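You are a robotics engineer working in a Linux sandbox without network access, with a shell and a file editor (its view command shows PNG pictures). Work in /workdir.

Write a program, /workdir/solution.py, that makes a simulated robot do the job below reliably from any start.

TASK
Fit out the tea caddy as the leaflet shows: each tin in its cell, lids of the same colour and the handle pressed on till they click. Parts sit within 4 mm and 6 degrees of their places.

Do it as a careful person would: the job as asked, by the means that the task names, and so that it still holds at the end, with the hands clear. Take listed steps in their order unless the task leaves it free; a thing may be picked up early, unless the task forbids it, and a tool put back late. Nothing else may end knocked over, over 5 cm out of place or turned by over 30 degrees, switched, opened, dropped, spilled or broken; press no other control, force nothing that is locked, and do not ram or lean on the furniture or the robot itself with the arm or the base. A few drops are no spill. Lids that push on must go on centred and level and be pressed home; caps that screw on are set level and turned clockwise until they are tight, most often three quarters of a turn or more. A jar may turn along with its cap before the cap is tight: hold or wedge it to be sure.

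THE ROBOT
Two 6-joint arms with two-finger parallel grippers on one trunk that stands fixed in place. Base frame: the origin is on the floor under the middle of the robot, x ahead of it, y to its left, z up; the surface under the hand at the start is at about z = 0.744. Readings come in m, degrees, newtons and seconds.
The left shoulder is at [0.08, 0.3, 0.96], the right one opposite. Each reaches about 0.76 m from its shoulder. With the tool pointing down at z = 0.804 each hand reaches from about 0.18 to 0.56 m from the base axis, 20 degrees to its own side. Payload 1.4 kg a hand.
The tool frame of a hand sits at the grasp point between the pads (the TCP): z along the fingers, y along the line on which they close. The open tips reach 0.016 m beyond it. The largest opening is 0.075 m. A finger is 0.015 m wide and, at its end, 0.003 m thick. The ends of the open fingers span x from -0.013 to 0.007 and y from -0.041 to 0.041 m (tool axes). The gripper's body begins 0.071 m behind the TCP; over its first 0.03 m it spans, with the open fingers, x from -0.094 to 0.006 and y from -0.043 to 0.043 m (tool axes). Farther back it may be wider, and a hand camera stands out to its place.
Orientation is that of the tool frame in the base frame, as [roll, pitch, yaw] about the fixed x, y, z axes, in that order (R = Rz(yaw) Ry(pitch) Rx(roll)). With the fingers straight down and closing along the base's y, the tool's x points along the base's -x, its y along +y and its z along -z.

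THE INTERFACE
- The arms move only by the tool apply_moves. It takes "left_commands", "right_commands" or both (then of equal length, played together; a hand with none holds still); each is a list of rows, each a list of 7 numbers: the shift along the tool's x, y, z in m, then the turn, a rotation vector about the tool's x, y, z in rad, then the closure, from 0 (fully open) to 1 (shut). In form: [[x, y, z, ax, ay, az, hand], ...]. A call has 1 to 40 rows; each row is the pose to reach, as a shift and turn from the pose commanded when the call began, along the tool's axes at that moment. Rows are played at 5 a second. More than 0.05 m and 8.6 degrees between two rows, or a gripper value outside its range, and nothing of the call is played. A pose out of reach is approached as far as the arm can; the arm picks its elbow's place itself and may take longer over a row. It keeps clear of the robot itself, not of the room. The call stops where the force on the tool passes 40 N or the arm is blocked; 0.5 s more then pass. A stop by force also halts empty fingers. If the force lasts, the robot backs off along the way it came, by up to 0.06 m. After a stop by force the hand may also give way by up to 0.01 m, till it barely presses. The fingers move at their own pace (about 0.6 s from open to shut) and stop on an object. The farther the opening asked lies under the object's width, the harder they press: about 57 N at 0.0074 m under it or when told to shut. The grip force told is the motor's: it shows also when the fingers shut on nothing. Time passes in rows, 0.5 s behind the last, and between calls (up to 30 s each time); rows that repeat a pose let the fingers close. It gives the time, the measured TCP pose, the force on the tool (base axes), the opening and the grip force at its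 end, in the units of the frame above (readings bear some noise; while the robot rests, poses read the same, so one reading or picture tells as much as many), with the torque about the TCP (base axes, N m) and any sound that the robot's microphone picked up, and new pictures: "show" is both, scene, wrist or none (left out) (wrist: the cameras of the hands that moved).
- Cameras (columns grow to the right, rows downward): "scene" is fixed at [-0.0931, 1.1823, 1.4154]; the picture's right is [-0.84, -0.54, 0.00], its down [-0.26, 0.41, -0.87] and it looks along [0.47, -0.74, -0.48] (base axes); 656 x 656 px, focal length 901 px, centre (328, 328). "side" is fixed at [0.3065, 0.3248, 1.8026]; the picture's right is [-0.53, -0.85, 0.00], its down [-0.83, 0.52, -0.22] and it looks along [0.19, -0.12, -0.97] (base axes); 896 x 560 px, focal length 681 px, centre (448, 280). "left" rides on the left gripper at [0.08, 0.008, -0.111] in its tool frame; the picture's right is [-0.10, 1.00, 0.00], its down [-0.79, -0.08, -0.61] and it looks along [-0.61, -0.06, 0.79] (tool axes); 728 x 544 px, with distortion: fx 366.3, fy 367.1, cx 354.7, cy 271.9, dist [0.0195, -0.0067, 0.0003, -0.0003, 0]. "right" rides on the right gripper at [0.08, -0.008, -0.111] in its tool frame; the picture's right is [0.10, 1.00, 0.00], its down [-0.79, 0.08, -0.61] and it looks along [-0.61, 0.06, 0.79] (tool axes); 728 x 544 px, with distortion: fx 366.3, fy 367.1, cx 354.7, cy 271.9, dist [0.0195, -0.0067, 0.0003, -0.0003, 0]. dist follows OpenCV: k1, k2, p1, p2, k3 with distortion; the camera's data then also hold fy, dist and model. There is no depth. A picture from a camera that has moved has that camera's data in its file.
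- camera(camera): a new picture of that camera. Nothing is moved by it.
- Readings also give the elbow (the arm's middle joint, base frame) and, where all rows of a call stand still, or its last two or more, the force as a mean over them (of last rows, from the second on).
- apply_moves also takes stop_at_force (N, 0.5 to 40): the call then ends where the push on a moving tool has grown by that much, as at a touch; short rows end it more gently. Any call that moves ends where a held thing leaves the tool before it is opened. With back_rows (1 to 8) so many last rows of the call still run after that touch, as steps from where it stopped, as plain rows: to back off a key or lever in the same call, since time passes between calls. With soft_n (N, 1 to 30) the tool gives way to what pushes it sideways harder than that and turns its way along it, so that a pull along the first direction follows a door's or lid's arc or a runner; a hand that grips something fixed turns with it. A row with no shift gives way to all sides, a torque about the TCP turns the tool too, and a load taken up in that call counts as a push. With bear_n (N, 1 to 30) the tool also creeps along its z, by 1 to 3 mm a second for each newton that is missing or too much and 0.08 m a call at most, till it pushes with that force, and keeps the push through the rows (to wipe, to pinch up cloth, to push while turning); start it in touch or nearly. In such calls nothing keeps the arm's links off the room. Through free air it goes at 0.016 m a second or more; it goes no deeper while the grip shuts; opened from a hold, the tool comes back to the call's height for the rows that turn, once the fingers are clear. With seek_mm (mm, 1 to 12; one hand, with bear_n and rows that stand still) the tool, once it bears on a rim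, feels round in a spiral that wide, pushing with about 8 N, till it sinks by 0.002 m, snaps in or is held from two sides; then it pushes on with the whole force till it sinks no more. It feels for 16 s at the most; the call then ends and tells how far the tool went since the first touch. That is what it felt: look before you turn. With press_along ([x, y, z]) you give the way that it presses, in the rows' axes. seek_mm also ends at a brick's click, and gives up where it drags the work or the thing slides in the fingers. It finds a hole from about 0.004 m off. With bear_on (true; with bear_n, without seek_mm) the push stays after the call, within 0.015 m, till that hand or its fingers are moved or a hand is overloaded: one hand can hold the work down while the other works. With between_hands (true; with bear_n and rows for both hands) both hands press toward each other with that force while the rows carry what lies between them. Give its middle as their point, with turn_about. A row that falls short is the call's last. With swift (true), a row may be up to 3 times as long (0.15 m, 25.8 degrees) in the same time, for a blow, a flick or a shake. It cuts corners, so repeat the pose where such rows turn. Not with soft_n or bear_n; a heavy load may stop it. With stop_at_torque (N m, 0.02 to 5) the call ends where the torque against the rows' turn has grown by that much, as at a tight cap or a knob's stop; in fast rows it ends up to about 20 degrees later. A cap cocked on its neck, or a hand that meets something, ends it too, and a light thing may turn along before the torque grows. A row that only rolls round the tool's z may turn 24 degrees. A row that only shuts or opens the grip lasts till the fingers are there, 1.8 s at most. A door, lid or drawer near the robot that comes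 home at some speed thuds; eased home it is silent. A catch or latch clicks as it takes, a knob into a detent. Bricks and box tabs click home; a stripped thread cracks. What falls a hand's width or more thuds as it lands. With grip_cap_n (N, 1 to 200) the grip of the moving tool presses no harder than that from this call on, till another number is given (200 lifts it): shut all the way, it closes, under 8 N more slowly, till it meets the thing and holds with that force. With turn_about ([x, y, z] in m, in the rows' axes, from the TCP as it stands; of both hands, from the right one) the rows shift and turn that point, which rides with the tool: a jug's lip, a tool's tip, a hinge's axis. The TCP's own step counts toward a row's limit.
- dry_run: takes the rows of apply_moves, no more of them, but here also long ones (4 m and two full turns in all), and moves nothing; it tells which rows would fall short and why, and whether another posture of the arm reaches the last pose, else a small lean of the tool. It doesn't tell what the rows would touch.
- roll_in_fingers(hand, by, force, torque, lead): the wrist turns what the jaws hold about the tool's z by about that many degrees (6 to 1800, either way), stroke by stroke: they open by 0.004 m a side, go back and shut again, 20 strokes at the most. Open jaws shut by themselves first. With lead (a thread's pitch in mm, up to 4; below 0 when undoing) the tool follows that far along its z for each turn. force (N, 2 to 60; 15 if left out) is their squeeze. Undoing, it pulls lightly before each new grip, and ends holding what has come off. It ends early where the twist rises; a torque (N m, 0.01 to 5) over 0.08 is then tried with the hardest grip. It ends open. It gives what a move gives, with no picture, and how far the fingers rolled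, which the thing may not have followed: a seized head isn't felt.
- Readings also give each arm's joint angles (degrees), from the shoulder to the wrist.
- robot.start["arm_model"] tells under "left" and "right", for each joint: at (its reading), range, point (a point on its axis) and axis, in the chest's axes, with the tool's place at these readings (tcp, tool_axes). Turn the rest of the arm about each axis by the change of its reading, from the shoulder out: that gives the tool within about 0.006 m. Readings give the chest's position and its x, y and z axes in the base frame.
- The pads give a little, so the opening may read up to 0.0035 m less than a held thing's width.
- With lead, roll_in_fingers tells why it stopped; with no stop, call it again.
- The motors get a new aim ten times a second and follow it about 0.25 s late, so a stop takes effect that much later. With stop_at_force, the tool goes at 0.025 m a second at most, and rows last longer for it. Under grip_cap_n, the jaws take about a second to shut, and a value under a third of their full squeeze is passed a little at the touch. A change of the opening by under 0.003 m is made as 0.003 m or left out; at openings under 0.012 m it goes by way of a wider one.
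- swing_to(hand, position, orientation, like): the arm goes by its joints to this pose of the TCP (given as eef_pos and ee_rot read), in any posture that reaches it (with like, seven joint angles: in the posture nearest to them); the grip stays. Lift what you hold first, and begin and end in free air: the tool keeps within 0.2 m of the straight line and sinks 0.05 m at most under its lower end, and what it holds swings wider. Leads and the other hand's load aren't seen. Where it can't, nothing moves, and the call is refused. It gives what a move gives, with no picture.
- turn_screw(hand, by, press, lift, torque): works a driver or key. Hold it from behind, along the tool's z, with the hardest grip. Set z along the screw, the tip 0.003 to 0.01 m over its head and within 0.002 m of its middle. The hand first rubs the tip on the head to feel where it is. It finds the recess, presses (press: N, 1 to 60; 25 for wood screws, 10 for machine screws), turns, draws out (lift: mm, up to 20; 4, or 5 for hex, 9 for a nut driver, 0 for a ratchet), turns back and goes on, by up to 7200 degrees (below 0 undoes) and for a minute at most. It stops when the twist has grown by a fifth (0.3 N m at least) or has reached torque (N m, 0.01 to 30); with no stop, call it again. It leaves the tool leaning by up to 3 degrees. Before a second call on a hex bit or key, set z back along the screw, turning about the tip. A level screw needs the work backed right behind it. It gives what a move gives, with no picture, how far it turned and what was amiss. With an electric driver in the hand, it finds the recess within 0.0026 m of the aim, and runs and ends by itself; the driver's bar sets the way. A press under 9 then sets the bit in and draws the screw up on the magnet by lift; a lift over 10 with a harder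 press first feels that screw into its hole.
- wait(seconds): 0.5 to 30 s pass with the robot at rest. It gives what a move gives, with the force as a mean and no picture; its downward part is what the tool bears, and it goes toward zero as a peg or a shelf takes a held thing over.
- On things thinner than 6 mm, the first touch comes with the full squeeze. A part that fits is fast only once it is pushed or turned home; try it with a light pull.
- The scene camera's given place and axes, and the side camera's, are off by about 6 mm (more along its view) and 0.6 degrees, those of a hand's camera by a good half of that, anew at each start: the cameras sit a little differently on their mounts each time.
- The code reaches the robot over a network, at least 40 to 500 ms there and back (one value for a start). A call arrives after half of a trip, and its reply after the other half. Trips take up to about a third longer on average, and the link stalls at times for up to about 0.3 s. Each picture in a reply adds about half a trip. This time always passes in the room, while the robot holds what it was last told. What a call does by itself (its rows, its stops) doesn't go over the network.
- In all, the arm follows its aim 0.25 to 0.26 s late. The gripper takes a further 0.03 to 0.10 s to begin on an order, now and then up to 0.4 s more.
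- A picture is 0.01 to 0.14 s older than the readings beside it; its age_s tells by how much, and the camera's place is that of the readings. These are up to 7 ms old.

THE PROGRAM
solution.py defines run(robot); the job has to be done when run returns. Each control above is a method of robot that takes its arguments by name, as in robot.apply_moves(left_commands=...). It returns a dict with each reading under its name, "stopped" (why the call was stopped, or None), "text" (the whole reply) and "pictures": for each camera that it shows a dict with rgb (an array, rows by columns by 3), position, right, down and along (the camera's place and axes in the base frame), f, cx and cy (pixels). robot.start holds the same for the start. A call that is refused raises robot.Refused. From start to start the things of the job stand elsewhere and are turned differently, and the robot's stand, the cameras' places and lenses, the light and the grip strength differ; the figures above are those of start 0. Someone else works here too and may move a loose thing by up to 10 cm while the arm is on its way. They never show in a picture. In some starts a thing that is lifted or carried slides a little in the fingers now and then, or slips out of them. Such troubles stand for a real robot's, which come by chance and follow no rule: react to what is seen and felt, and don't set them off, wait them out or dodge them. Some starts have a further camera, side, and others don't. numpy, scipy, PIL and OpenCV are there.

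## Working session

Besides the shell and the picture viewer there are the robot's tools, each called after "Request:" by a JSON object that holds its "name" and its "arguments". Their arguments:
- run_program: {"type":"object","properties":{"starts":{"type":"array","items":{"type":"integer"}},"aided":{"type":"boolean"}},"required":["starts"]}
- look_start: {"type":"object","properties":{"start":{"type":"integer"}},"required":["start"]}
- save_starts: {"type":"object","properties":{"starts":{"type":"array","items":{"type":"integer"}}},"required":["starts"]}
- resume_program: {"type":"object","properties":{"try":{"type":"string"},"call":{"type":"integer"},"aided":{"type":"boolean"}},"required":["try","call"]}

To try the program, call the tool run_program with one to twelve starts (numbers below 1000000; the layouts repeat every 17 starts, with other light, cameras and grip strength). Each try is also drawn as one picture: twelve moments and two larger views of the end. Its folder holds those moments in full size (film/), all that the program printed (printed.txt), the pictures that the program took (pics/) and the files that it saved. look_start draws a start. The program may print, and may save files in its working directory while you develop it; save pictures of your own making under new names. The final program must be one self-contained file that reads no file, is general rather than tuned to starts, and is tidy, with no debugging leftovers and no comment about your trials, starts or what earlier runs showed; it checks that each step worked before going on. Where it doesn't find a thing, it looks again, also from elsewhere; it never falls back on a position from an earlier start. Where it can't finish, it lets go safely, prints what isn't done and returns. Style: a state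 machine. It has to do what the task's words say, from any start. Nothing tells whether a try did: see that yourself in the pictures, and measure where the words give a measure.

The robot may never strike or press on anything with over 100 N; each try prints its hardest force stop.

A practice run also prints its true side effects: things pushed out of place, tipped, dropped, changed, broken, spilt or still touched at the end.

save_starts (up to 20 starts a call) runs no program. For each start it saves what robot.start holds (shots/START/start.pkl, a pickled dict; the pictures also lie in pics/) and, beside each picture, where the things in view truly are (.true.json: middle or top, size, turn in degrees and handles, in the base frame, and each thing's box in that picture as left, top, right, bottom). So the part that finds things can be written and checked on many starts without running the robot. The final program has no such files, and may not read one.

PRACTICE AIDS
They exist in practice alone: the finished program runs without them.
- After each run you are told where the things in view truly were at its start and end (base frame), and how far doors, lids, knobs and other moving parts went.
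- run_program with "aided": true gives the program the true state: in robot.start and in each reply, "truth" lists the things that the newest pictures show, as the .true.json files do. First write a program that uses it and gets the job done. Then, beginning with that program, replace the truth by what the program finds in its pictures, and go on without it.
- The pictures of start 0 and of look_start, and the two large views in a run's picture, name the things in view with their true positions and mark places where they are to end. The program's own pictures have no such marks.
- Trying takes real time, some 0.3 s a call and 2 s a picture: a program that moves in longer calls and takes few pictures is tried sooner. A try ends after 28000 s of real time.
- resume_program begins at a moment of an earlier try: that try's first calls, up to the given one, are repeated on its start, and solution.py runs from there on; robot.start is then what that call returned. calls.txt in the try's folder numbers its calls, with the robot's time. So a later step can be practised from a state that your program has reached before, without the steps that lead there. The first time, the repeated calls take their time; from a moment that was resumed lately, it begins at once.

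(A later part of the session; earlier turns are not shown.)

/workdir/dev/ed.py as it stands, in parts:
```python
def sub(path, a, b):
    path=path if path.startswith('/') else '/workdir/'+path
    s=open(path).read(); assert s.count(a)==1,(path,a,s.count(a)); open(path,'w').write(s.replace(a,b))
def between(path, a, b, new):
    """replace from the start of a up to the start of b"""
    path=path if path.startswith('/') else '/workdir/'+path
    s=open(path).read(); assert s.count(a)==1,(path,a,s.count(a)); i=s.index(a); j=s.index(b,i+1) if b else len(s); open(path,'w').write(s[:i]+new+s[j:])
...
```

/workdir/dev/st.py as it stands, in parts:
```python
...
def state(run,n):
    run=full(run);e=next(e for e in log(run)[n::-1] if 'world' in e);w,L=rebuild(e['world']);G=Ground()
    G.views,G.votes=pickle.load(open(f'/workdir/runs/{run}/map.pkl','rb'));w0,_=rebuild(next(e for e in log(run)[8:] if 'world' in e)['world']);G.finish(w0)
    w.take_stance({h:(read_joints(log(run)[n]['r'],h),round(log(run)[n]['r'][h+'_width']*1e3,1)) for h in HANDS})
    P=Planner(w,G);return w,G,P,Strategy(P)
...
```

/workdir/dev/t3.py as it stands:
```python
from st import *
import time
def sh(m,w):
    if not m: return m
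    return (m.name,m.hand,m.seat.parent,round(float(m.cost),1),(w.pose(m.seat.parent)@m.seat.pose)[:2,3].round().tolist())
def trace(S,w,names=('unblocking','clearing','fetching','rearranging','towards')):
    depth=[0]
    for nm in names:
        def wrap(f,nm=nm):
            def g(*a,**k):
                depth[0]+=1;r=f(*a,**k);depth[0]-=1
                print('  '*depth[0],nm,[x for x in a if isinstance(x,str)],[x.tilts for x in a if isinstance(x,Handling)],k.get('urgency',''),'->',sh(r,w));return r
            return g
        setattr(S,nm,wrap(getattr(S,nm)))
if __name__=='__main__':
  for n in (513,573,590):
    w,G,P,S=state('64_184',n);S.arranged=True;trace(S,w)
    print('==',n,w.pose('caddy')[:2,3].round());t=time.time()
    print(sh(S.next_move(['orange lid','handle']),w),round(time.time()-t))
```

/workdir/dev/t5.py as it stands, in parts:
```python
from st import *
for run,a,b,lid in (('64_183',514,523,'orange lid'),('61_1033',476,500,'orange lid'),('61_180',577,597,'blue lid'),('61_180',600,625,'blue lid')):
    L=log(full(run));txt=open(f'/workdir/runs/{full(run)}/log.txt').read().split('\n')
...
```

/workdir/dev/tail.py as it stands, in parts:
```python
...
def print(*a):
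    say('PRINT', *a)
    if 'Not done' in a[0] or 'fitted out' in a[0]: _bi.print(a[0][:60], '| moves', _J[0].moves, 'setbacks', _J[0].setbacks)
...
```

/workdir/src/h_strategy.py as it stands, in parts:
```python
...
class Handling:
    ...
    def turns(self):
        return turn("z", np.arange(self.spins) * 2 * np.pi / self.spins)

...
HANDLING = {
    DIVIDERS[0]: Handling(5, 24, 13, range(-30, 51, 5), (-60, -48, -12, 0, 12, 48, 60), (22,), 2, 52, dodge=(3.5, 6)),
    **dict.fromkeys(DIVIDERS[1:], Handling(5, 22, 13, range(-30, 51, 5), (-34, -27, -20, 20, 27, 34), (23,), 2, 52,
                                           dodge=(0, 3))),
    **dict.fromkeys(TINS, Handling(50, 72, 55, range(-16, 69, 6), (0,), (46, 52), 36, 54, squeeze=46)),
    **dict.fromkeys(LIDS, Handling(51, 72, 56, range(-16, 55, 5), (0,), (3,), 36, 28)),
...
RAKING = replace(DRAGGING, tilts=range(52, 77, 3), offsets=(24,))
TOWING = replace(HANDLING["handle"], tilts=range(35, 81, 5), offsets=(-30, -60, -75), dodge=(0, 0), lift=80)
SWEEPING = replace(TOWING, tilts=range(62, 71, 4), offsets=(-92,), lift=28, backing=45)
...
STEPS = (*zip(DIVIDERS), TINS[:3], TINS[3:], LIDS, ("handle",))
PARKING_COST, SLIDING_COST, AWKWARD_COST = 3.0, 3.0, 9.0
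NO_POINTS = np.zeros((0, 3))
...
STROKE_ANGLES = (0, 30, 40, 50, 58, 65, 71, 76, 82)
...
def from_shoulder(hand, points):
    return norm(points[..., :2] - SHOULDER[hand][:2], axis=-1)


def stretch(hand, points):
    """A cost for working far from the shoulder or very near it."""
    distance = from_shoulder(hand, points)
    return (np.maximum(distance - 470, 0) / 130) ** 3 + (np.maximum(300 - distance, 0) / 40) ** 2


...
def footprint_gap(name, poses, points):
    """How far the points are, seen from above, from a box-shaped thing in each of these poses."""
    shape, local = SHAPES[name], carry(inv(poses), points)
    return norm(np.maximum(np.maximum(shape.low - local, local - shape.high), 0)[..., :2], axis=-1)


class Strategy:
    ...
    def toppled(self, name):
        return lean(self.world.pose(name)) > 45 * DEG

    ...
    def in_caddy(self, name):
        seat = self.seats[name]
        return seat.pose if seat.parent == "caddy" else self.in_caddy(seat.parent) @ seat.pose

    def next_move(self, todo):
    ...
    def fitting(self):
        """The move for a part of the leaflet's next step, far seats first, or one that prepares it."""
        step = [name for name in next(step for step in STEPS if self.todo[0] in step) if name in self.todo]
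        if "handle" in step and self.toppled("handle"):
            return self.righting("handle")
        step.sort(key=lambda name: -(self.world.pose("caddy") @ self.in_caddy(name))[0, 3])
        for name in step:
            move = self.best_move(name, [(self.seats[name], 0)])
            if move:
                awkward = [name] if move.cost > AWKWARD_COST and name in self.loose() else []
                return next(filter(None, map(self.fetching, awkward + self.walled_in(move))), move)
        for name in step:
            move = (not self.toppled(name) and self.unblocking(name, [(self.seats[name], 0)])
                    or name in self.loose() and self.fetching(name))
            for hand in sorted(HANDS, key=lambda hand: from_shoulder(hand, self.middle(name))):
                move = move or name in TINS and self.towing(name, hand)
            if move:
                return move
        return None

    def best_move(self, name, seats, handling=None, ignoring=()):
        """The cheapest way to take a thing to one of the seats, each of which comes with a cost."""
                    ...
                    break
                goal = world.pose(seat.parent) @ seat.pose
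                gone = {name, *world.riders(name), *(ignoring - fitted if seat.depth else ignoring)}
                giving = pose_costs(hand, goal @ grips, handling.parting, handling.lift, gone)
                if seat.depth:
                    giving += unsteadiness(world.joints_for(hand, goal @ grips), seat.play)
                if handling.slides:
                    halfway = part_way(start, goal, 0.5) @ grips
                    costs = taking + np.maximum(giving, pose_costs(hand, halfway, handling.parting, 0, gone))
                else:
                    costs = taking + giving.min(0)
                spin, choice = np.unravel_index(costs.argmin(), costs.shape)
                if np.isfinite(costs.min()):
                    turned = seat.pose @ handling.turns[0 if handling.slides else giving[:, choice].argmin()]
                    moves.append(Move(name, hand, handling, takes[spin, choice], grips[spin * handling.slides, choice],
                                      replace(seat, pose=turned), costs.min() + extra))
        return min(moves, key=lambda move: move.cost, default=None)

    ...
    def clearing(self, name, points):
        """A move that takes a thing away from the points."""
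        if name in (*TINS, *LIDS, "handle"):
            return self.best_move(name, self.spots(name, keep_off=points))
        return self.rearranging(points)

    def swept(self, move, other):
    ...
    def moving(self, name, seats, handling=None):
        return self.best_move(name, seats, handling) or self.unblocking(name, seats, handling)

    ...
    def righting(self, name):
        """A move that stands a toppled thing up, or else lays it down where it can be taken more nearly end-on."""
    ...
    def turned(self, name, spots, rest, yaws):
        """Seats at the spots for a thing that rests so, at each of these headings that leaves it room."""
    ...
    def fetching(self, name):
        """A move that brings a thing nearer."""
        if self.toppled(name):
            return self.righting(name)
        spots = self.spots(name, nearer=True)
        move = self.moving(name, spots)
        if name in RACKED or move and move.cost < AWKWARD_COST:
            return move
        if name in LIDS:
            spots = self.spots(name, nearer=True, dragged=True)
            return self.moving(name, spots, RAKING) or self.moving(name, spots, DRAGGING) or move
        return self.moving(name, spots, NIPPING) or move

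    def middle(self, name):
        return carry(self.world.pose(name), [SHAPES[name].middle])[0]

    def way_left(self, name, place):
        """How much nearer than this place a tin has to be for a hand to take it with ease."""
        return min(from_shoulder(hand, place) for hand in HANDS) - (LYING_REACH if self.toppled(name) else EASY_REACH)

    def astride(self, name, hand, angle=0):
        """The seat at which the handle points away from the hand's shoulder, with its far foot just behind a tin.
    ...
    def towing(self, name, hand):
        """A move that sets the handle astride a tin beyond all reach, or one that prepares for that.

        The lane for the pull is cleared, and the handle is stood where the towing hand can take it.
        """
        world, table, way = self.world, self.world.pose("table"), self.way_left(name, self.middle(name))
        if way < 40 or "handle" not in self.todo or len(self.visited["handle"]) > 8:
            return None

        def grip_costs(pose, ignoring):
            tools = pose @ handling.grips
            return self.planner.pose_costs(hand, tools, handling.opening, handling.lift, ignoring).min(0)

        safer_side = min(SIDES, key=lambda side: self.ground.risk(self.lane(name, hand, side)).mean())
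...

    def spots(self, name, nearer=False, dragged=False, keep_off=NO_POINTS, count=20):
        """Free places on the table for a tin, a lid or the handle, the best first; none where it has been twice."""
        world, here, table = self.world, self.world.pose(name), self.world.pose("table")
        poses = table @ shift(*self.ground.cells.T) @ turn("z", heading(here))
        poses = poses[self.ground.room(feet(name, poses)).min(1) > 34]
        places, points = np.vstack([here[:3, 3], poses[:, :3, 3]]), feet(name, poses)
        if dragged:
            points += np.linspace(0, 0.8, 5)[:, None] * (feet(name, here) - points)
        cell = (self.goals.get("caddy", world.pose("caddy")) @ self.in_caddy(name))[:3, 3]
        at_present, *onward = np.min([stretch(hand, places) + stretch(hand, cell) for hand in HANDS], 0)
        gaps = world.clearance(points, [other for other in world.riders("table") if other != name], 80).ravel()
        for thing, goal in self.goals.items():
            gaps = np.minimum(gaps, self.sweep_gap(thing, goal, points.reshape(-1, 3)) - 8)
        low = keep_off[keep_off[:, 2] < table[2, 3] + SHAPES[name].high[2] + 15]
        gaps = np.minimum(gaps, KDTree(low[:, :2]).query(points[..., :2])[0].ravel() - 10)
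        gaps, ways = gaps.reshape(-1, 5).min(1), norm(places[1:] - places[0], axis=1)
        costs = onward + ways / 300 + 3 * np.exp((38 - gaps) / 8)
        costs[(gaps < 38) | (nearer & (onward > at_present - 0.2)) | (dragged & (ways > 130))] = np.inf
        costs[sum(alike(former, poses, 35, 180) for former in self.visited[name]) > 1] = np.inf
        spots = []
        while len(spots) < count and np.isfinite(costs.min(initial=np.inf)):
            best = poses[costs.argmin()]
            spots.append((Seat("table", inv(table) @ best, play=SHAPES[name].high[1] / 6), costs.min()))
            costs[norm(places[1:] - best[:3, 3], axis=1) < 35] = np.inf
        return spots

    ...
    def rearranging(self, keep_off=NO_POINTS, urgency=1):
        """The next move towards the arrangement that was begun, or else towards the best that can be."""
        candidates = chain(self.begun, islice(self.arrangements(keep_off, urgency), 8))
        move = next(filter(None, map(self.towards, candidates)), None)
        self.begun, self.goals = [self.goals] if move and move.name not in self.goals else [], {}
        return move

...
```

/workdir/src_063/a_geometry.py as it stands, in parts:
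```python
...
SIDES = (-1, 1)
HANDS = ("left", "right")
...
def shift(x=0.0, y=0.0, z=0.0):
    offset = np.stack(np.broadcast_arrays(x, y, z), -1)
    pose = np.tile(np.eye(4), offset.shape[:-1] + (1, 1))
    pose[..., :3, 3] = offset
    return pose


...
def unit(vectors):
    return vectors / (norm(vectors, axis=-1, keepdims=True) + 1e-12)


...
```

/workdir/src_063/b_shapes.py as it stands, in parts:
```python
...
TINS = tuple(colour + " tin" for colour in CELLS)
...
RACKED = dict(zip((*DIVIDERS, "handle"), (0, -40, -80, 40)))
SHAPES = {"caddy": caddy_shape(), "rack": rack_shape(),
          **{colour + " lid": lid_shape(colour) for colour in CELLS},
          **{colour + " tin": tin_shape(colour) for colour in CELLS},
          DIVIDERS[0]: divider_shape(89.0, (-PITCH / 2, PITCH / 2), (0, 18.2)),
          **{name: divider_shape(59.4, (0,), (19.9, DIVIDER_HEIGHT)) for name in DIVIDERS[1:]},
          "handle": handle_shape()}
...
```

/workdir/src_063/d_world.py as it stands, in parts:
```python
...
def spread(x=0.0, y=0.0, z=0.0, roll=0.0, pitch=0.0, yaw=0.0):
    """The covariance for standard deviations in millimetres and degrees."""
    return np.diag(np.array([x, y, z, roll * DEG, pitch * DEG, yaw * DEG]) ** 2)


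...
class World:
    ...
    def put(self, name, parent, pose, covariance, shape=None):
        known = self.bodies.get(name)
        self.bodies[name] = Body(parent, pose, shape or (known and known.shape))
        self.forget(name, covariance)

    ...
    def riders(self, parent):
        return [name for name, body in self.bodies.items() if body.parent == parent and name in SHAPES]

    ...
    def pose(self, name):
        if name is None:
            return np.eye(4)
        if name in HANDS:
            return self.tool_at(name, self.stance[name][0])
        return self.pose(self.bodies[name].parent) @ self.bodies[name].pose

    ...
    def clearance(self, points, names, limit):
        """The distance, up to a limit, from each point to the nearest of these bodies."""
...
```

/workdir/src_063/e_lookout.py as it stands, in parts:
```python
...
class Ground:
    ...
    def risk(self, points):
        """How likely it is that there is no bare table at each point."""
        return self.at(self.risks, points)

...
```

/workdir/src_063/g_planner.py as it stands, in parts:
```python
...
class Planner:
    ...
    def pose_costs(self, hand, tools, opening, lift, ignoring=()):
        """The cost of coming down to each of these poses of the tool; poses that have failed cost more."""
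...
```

```bash
cd /workdir; cp -r src src_064; cd dev; export OMP_NUM_THREADS=1; python - <<'E'
from ed import *
sub(H,'''                    costs = taking + np.maximum(giving, pose_costs(hand, halfway, handling.parting, 0, gone))
''','''                    costs = taking + np.maximum(giving, pose_costs(hand, halfway, handling.parting, 0, gone))
                    if handling is RAKING:
                        costs += ASKEW_COST * (1 + (start @ handling.turns)[:, None, :3, 0] @ unit((goal - start)[:3, 3]))
''')
sub(H,"PARKING_COST, SLIDING_COST, AWKWARD_COST = 3.0, 3.0, 9.0","PARKING_COST, SLIDING_COST, AWKWARD_COST, ASKEW_COST = 3.0, 3.0, 9.0, 15.0")
sub(H,'''                    if handling is RAKING:
                        costs += ASKEW_COST * (1 + (start @ handling.turns)[:, None, :3, 0] @ unit((goal - start)[:3, 3]))
''','''                    if handling is RAKING:
                        costs += ASKEW_COST * (1 + handling.turns[:, None, :3, 0] @ unit((inv(start) @ goal)[:3, 3]))
''')
sub(H,"costs = onward + ways / 300 + 3 * np.exp((38 - gaps) / 8)","costs = onward + ways / 300 + dragged * np.maximum(ways - 75, 0) / 10 + 3 * np.exp((38 - gaps) / 8)")
sub(H,'''        return self.rearranging(points)
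''','''        if name != "caddy":
            points = points[footprint_gap("caddy", self.world.pose("caddy"), points) > 10]
        return self.rearranging(points)
''')
sub(H,'''        move = self.moving(name, spots)
        if name in RACKED or move and move.cost < AWKWARD_COST:
''','''        move = self.moving(name, spots)
        if name == "handle":
            seat, spots = self.world.pose("caddy") @ self.in_caddy(name), self.spots(name, count=40)
            for hand in self.hands_for(seat[:3, 3]):
                move = move or self.passing(hand, HANDLING[name], seat, spots)
        if name in RACKED or move and move.cost < AWKWARD_COST:
''')
sub(H,"self.hands_for(seat[:3, 3])","nearer_first(seat[:3, 3])")
sub(H,"sorted(HANDS, key=lambda hand: from_shoulder(hand, self.middle(name)))","nearer_first(self.middle(name))")
sub(H,'''def stretch(hand, points):''','''def nearer_first(point):
    return sorted(HANDS, key=lambda hand: from_shoulder(hand, point))


def stretch(hand, points):''')
between(H,'''        world, table, way = self.world, self.world.pose("table"), self.way_left''','''    def spots(self''','''        world, way = self.world, self.way_left(name, self.middle(name))
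        if way < 40 or "handle" not in self.todo or len(self.visited["handle"]) > 8:
            return None
        safer_side = min(SIDES, key=lambda side: self.ground.risk(self.lane(name, hand, side)).mean())
        for handling, side in ((TOWING, 0), (SWEEPING, safer_side)):
            farthest = world.pose(name) @ self.astride(name, hand, side * STROKE_ANGLES[-1]).pose
            if np.isfinite(self.grip_costs(hand, handling, farthest, SHAPES)).any():
                break
        else:
            return None
        if self.toppled("handle"):
            return self.righting("handle")
        lane = self.lane(name, hand, side)
        for other in world.riders("table"):
            if other not in (name, "handle") and world.clearance(lane, [other], 20).min() < 8:
                nearer_tin = other in TINS and self.way_left(other, self.middle(other)) < way
                return self.clearing(other, lane) or nearer_tin and self.towing(other, hand)
        return (self.moving("handle", [(self.astride(name, hand, side * 110), 0)], handling)
                or self.passing(hand, handling, farthest, self.spots(name, count=90)))

    def grip_costs(self, hand, handling, pose, ignoring):
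        return self.planner.pose_costs(hand, pose @ handling.grips, handling.opening, handling.lift, ignoring).min(0)

    def passing(self, hand, handling, goal, spots):
        """A move that stands the handle on one of the spots, turned so that this hand can take it to the goal."""
        table, giving = self.world.pose("table"), self.grip_costs(hand, handling, goal, SHAPES)
        stands = [(stand, cost + (self.grip_costs(hand, handling, table @ stand.pose, ["handle"]) + giving).min())
                  for stand, cost in self.turned("handle", spots, np.eye(4), range(0, 180, 15))]
        stands.sort(key=lambda stand: stand[1])
        return (self.moving("handle", stands, replace(self.handling("handle"), tilts=range(0, 61, 3), lift=22, backing=45))
                or self.best_move("handle", stands, TOWING) or self.best_move("handle", stands, SWEEPING))

''')
sub(H,'''        return (self.moving("handle", stands, replace(self.handling("handle"), tilts=range(0, 61, 3), lift=22, backing=45))
                or self.best_move("handle", stands, TOWING) or self.best_move("handle", stands, SWEEPING))
''','''        leaning = replace(self.handling("handle"), tilts=range(0, 61, 3), lift=22, backing=45)
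        return next(filter(None, (self.moving("handle", stands, way) for way in (leaning, TOWING, SWEEPING))), None)
''')
E
grep -n "def spots" ../src/h_strategy.py; sed -n '/def between/,/^$/p' ed.py; awk 'length>120' ../src/*.py; ./mk.sh dev/tail.py; cat > t6.py <<'E'
from t3 import *
def play(run,n,todo,k=6):
    w,G,P,S=state(run,n);S.arranged=True;print('==',run,n)
    for _ in range(k):
        if not todo: break
        t=time.time();m=S.next_move(todo)
        if not m: print('  none');break
        T=w.pose(m.name)@m.grip
        print('  ',sh(m,w),'tilt',round(np.degrees(np.arccos(-T[2,2]))),'head',round(np.degrees(np.arctan2(T[1,2],T[0,2]))),'rake'*(m.handling is RAKING),'from',w.pose(m.name)[:2,3].round(),round(time.time()-t),'s')
        w.put(m.name,m.seat.parent,m.seat.pose if not SHAPES[m.name].rings else shift(*m.seat.pose[:3,3]),spread())
        if m.seat.parent!='table': todo.remove(m.name)
if __name__=='__main__':
    play('64_222',775,['handle']);play('64_184',949,['handle']);play('64_184',513,['orange lid','handle']);play('64_183',504,['orange lid','handle']);play('61_180',577,['blue lid','handle'])
E
python t6.py
```

```text
423:    def spots(self, name, nearer=False, dragged=False, keep_off=NO_POINTS, count=20):
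def between(path, a, b, new):
    """replace from the start of a up to the start of b"""
    path=path if path.startswith('/') else '/workdir/'+path
    s=open(path).read(); assert s.count(a)==1,(path,a,s.count(a)); i=s.index(a); j=s.index(b,i+1) if b else len(s); open(path,'w').write(s[:i]+new+s[j:])
A,B,C,D,E,F,G,H,J=['src/%s.py'%n for n in 'a_geometry b_shapes c_picture d_world e_lookout f_arms g_planner h_strategy j_job'.split()]
2621 solution.py
== 64_222 775
   ('handle', 'left', 'table', 4.4, [590.0, 90.0]) tilt 54 head -23  from [697. -43.] 2 s
   ('handle', 'left', 'caddy', 1.3, [424.0, -44.0]) tilt 35 head 7  from [590.  90.] 0 s
== 64_184 949
   ('handle', 'right', 'table', 0.8, [500.0, -20.0]) tilt 21 head 56  from [499. -20.] 6 s
   ('handle', 'left', 'caddy', 0.8, [518.0, 321.0]) tilt 30 head 12  from [500. -20.] 0 s
== 64_184 513
   ('rack', 'right', 'table', 2.8, [543.0, -238.0]) tilt 10 head -34  from [ 560. -249.] 1 s
   ('orange lid', 'right', 'orange tin', 4.9, [484.0, 29.0]) tilt 49 head 30  from [ 721. -254.] 0 s
   ('handle', 'right', 'caddy', 1.6, [514.0, 27.0]) tilt 40 head 53  from [ 577. -260.] 0 s
== 64_183 504
   ('orange lid', 'right', 'table', 11.7, [720.0, -210.0]) tilt 67 head -10 rake from [ 797. -208.] 0 s
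   ('orange lid', 'right', 'orange tin', 7.2, [440.0, 23.0]) tilt 44 head 10  from [ 720. -210.] 0 s
   ('handle', 'right', 'caddy', 0.6, [470.0, 20.0]) tilt 25 head 99  from [ 370. -230.] 0 s
== 61_180 577
   ('blue lid', 'right', 'table', 10.3, [720.0, -180.0]) tilt 67 head 20 rake from [ 793. -160.] 0 s
   ('blue lid', 'right', 'blue tin', 4.1, [435.0, 154.0]) tilt 44 head 10  from [ 720. -180.] 0 s
   ('handle', 'right', 'caddy', 1.4, [463.0, 95.0]) tilt 35 head 74  from [ 445. -142.] 0 s
```

```bash
cd /workdir; export OMP_NUM_THREADS=1; ls shots | sort -n | tr '\n' ' ' | cut -c1-1200; echo; ls maps | wc -l; ls -t dev/*.txt dev/*.out /tmp/*.txt 2>/dev/null | head; (timeout 500 python dev/fake.py 33 2>&1 | tail -3)
```

```text
0 1 2 3 4 5 6 7 8 9 10 11 12 13 14 15 16 17 18 19 20 21 22 23 24 25 26 27 28 29 30 31 32 33 34 35 36 37 38 39 40 41 42 43 44 45 46 47 48 49 50 51 52 53 54 55 56 57 58 59 60 61 62 63 64 65 66 67 68 69 70 71 72 73 74 75 76 77 78 79 80 81 82 83 84 85 86 87 88 89 90 91 92 93 94 95 96 100 165 202 205 215 216 219 222 232 233 236 239 249 250 253 256 266 267 270 273 283 284 287 290 300 301 304 307 317 318 321 324 334 335 338 341 351 352 355 358 368 400 401 402 403 404 405 406 407 408 409 410 411 412 413 414 415 416 417 418 419 420 421 422 423 424 425 426 427 428 429 430 431 432 433 434 435 436 437 438 439 440 441 442 443 444 445 446 447 448 449 450 451 452 453 454 455 456 457 458 459 1019 1025 1032 

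28
/tmp/log.txt
/tmp/a.txt
/tmp/b.txt
/tmp/plan400.txt
/tmp/top0.txt
/tmp/plan_new.txt
/tmp/plan_old.txt
/tmp/jit.txt
/tmp/top.txt
/tmp/o.txt
The caddy is fitted out. | moves 18 setbacks 0
[277 586] == MOVE handle right -> table cost 2.1 tilt 6 from [ 546. -242.] to [350.  60.]
[369 786] PRINT The caddy is fitted out.
```

```bash
cd /workdir/dev; export OMP_NUM_THREADS=1; timeout 560 python plan.py $(seq 400 459) > /tmp/plan400b.txt 2>&1; wc -l /tmp/plan400b.txt; grep -E "FAIL|Error|incomplete" /tmp/plan400b.txt | cut -c1-260; echo; diff <(sed -E 's/^([0-9]+) [0-9]+s/\1/' /tmp/plan400.txt) <(sed -E 's/^([0-9]+) [0-9]+s/\1/' /tmp/plan400b.txt) | grep '^[<>]' | cut -c1-230 | head -30
```

```text
56 /tmp/plan400b.txt
402 incomplete truth
409 27s [bT l2 d127] [gL l6 d226] [rL l24 d164] [yL l1 d244] [caddy r50 d221].... [handle r18 d328] [TOW yT l55 x-30 (3.2)]. FAIL-gT. pT:r68(8) [pL l39 d164] [TOW oT l70 x-60 (5.5)]........
419 23s [caddy r0 d40]........ [TOW oT r55 x-30 (3.9)].... pL:l49(8) FAIL-bL FAIL-oL.

< 401 [gL r1 d114] [pT l2 d141] [caddy l30 d122].............. [handle r25 d452] [bL~ r58 d129]..
> 401 [gL r1 d114] [pT l2 d141] [caddy l30 d122].............. [handle r25 d452] [bL~ r58 d74] [bL~ r52 d45]..
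< 404 [caddy l10 d57] [yL r1 d157] [rack r20 d150].............. [oL~ r58 d23] [oL~ r58 d28] [oL~ r52 d20] [oL~ r52 d126] [oL~ r52 d22] oL:r44(8). [rack r20 d150]
> 404 [caddy l10 d57] [yL r1 d157] [rack r20 d150].............. [oL~ r58 d48] [oL~ r58 d36] [oL~ r52 d14] [oL~ r52 d28] [oL~ r52 d28] oL:r49(5). [rack r20 d150]
< 409 [bT l2 d127] [gL l6 d226] [rL l24 d164] [yL l1 d244] [caddy r50 d221].... [handle r20 d472] [TOW yT l55 x-30 (3.2)]. FAIL-gT. pT:r68(6) [pL l39 d164] [caddy r20 d28] [handle l45 d380] [TOW oT l70 x-60 (5.4)]........
> 409 [bT l2 d127] [gL l6 d226] [rL l24 d164] [yL l1 d244] [caddy r50 d221].... [handle r18 d328] [TOW yT l55 x-30 (3.2)]. FAIL-gT. pT:r68(8) [pL l39 d164] [TOW oT l70 x-60 (5.5)]........
< 414 [gL l1 d216] [caddy r20 d102] [yL r1 d172] [rack r15 d90].............. [handle r3 d469] [bL~ r64 d127].. [rack r10 d90]
> 414 [gL l1 d216] [caddy r20 d102] [yL r1 d172] [rack r15 d90].............. [handle r3 d469] [bL~ r64 d75] bL:r39(5). [rack r10 d90]
< 418 [gL r1 d114] [pT l2 d141] [caddy l30 d122].............. [handle r25 d452] [bL~ r58 d129]..
> 418 [gL r1 d114] [pT l2 d141] [caddy l30 d122].............. [handle r25 d452] [bL~ r58 d74] [bL~ r52 d45]..
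< 421 [caddy l10 d57] [yL r1 d157] [rack r20 d150].............. [oL~ r58 d116] [oL~ r52 d45] [oL~ r52 d36].. [rack r20 d150]
> 421 [caddy l10 d57] [yL r1 d157] [rack r20 d150].............. [oL~ r58 d48] [oL~ r58 d36] [oL~ r52 d14] [oL~ r52 d41] oL:r49(7). [rack r20 d150]
< 426 [bT r2 d225] [gL r1 d182] [rL l24 d135] [caddy r30 d224].... [handle r20 d580] [TOW yT l65 x-30 (4.9)]. FAIL-gT.. [TOW oT l65 x-60 (5.0)]........
> 426 [bT r2 d225] [gL r1 d182] [rL l24 d135] [caddy r30 d224].... [handle r15 d579] [TOW oT l70 x-30 (4.4)] [TOW yT l65 x-30 (4.0)]. [oT l56 d189] [TOW gT l62 x-92 (5.8)]...........
< 431 [gL l1 d216] [caddy r20 d102] [yL r1 d172] [rack r15 d90].............. [bL~ r58 d93] [bL~ r55 d81].. [rack r10 d90]
> 431 [gL l1 d216] [caddy r20 d102] [yL r1 d172] [rack r15 d90].............. [bL~ r58 d44] [bL~ r52 d36] [rack r10 d20].. [rack r10 d110]
< 435 [gL r1 d114] [pT l2 d141] [caddy l30 d122].............. [handle r25 d452] [bL~ r58 d129]..
> 435 [gL r1 d114] [pT l2 d141] [caddy l30 d122].............. [handle r25 d452] [bL~ r58 d74] [bL~ r52 d45]..
< 438 [caddy l10 d57] [yL r1 d157] [rack r20 d150].............. [oL~ r58 d23] [oL~ r58 d28] [oL~ r52 d20] [oL~ r52 d126] [oL~ r52 d22] oL:r44(8). [rack r20 d150]
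> 438 [caddy l10 d57] [yL r1 d157] [rack r20 d150].............. [oL~ r58 d48] [oL~ r58 d36] [oL~ r52 d14] [oL~ r52 d28] [oL~ r52 d28] oL:r49(5). [rack r20 d150]
< 443 [bT r2 d225] [gL r1 d182] [rL l24 d135] [caddy r30 d224].... [handle r20 d580] [TOW yT l65 x-30 (4.9)]. FAIL-gT.. [TOW oT l65 x-60 (5.0)]........
> 443 [bT r2 d225] [gL r1 d182] [rL l24 d135] [caddy r30 d224].... [handle r15 d579] [TOW oT l70 x-30 (4.4)] [TOW yT l65 x-30 (4.0)]. [oT l56 d189] [TOW gT l62 x-92 (5.8)]...........
< 448 [gL l1 d216] [caddy r20 d102] [yL r1 d172] [rack r15 d90].............. [bL~ r58 d93] [bL~ r55 d81].. [rack r10 d90]
> 448 [gL l1 d216] [caddy r20 d102] [yL r1 d172] [rack r15 d90].............. [bL~ r58 d44] [bL~ r52 d36] [rack r10 d20].. [rack r10 d110]
< 455 [caddy l10 d57] [yL r1 d157] [rack r20 d150].............. [oL~ r58 d116] [oL~ r52 d45] [oL~ r52 d36].. [rack r20 d150]
< 456 [bT l26 d260] [bL r19 d199] [pT l10 d222] [gT l2 d26] [caddy l50 d244]............. oL:r49(7)..
< 457 .............. [handle l50 d391]..
< 458 [pL l1 d126] [caddy r20 d122]................
< 459 [bL r1 d164] [gL r1 d80] [rack r30 d130]................ [rack r30 d130]
> 455 [caddy l10 d57] [yL r1 d157] [rack r20 d150].............. [oL~ r58 d48] [oL~ r58 d36] [oL~ r52 d14] [oL~ r52 d41] oL:r49(7). [rack r20 d150]
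```

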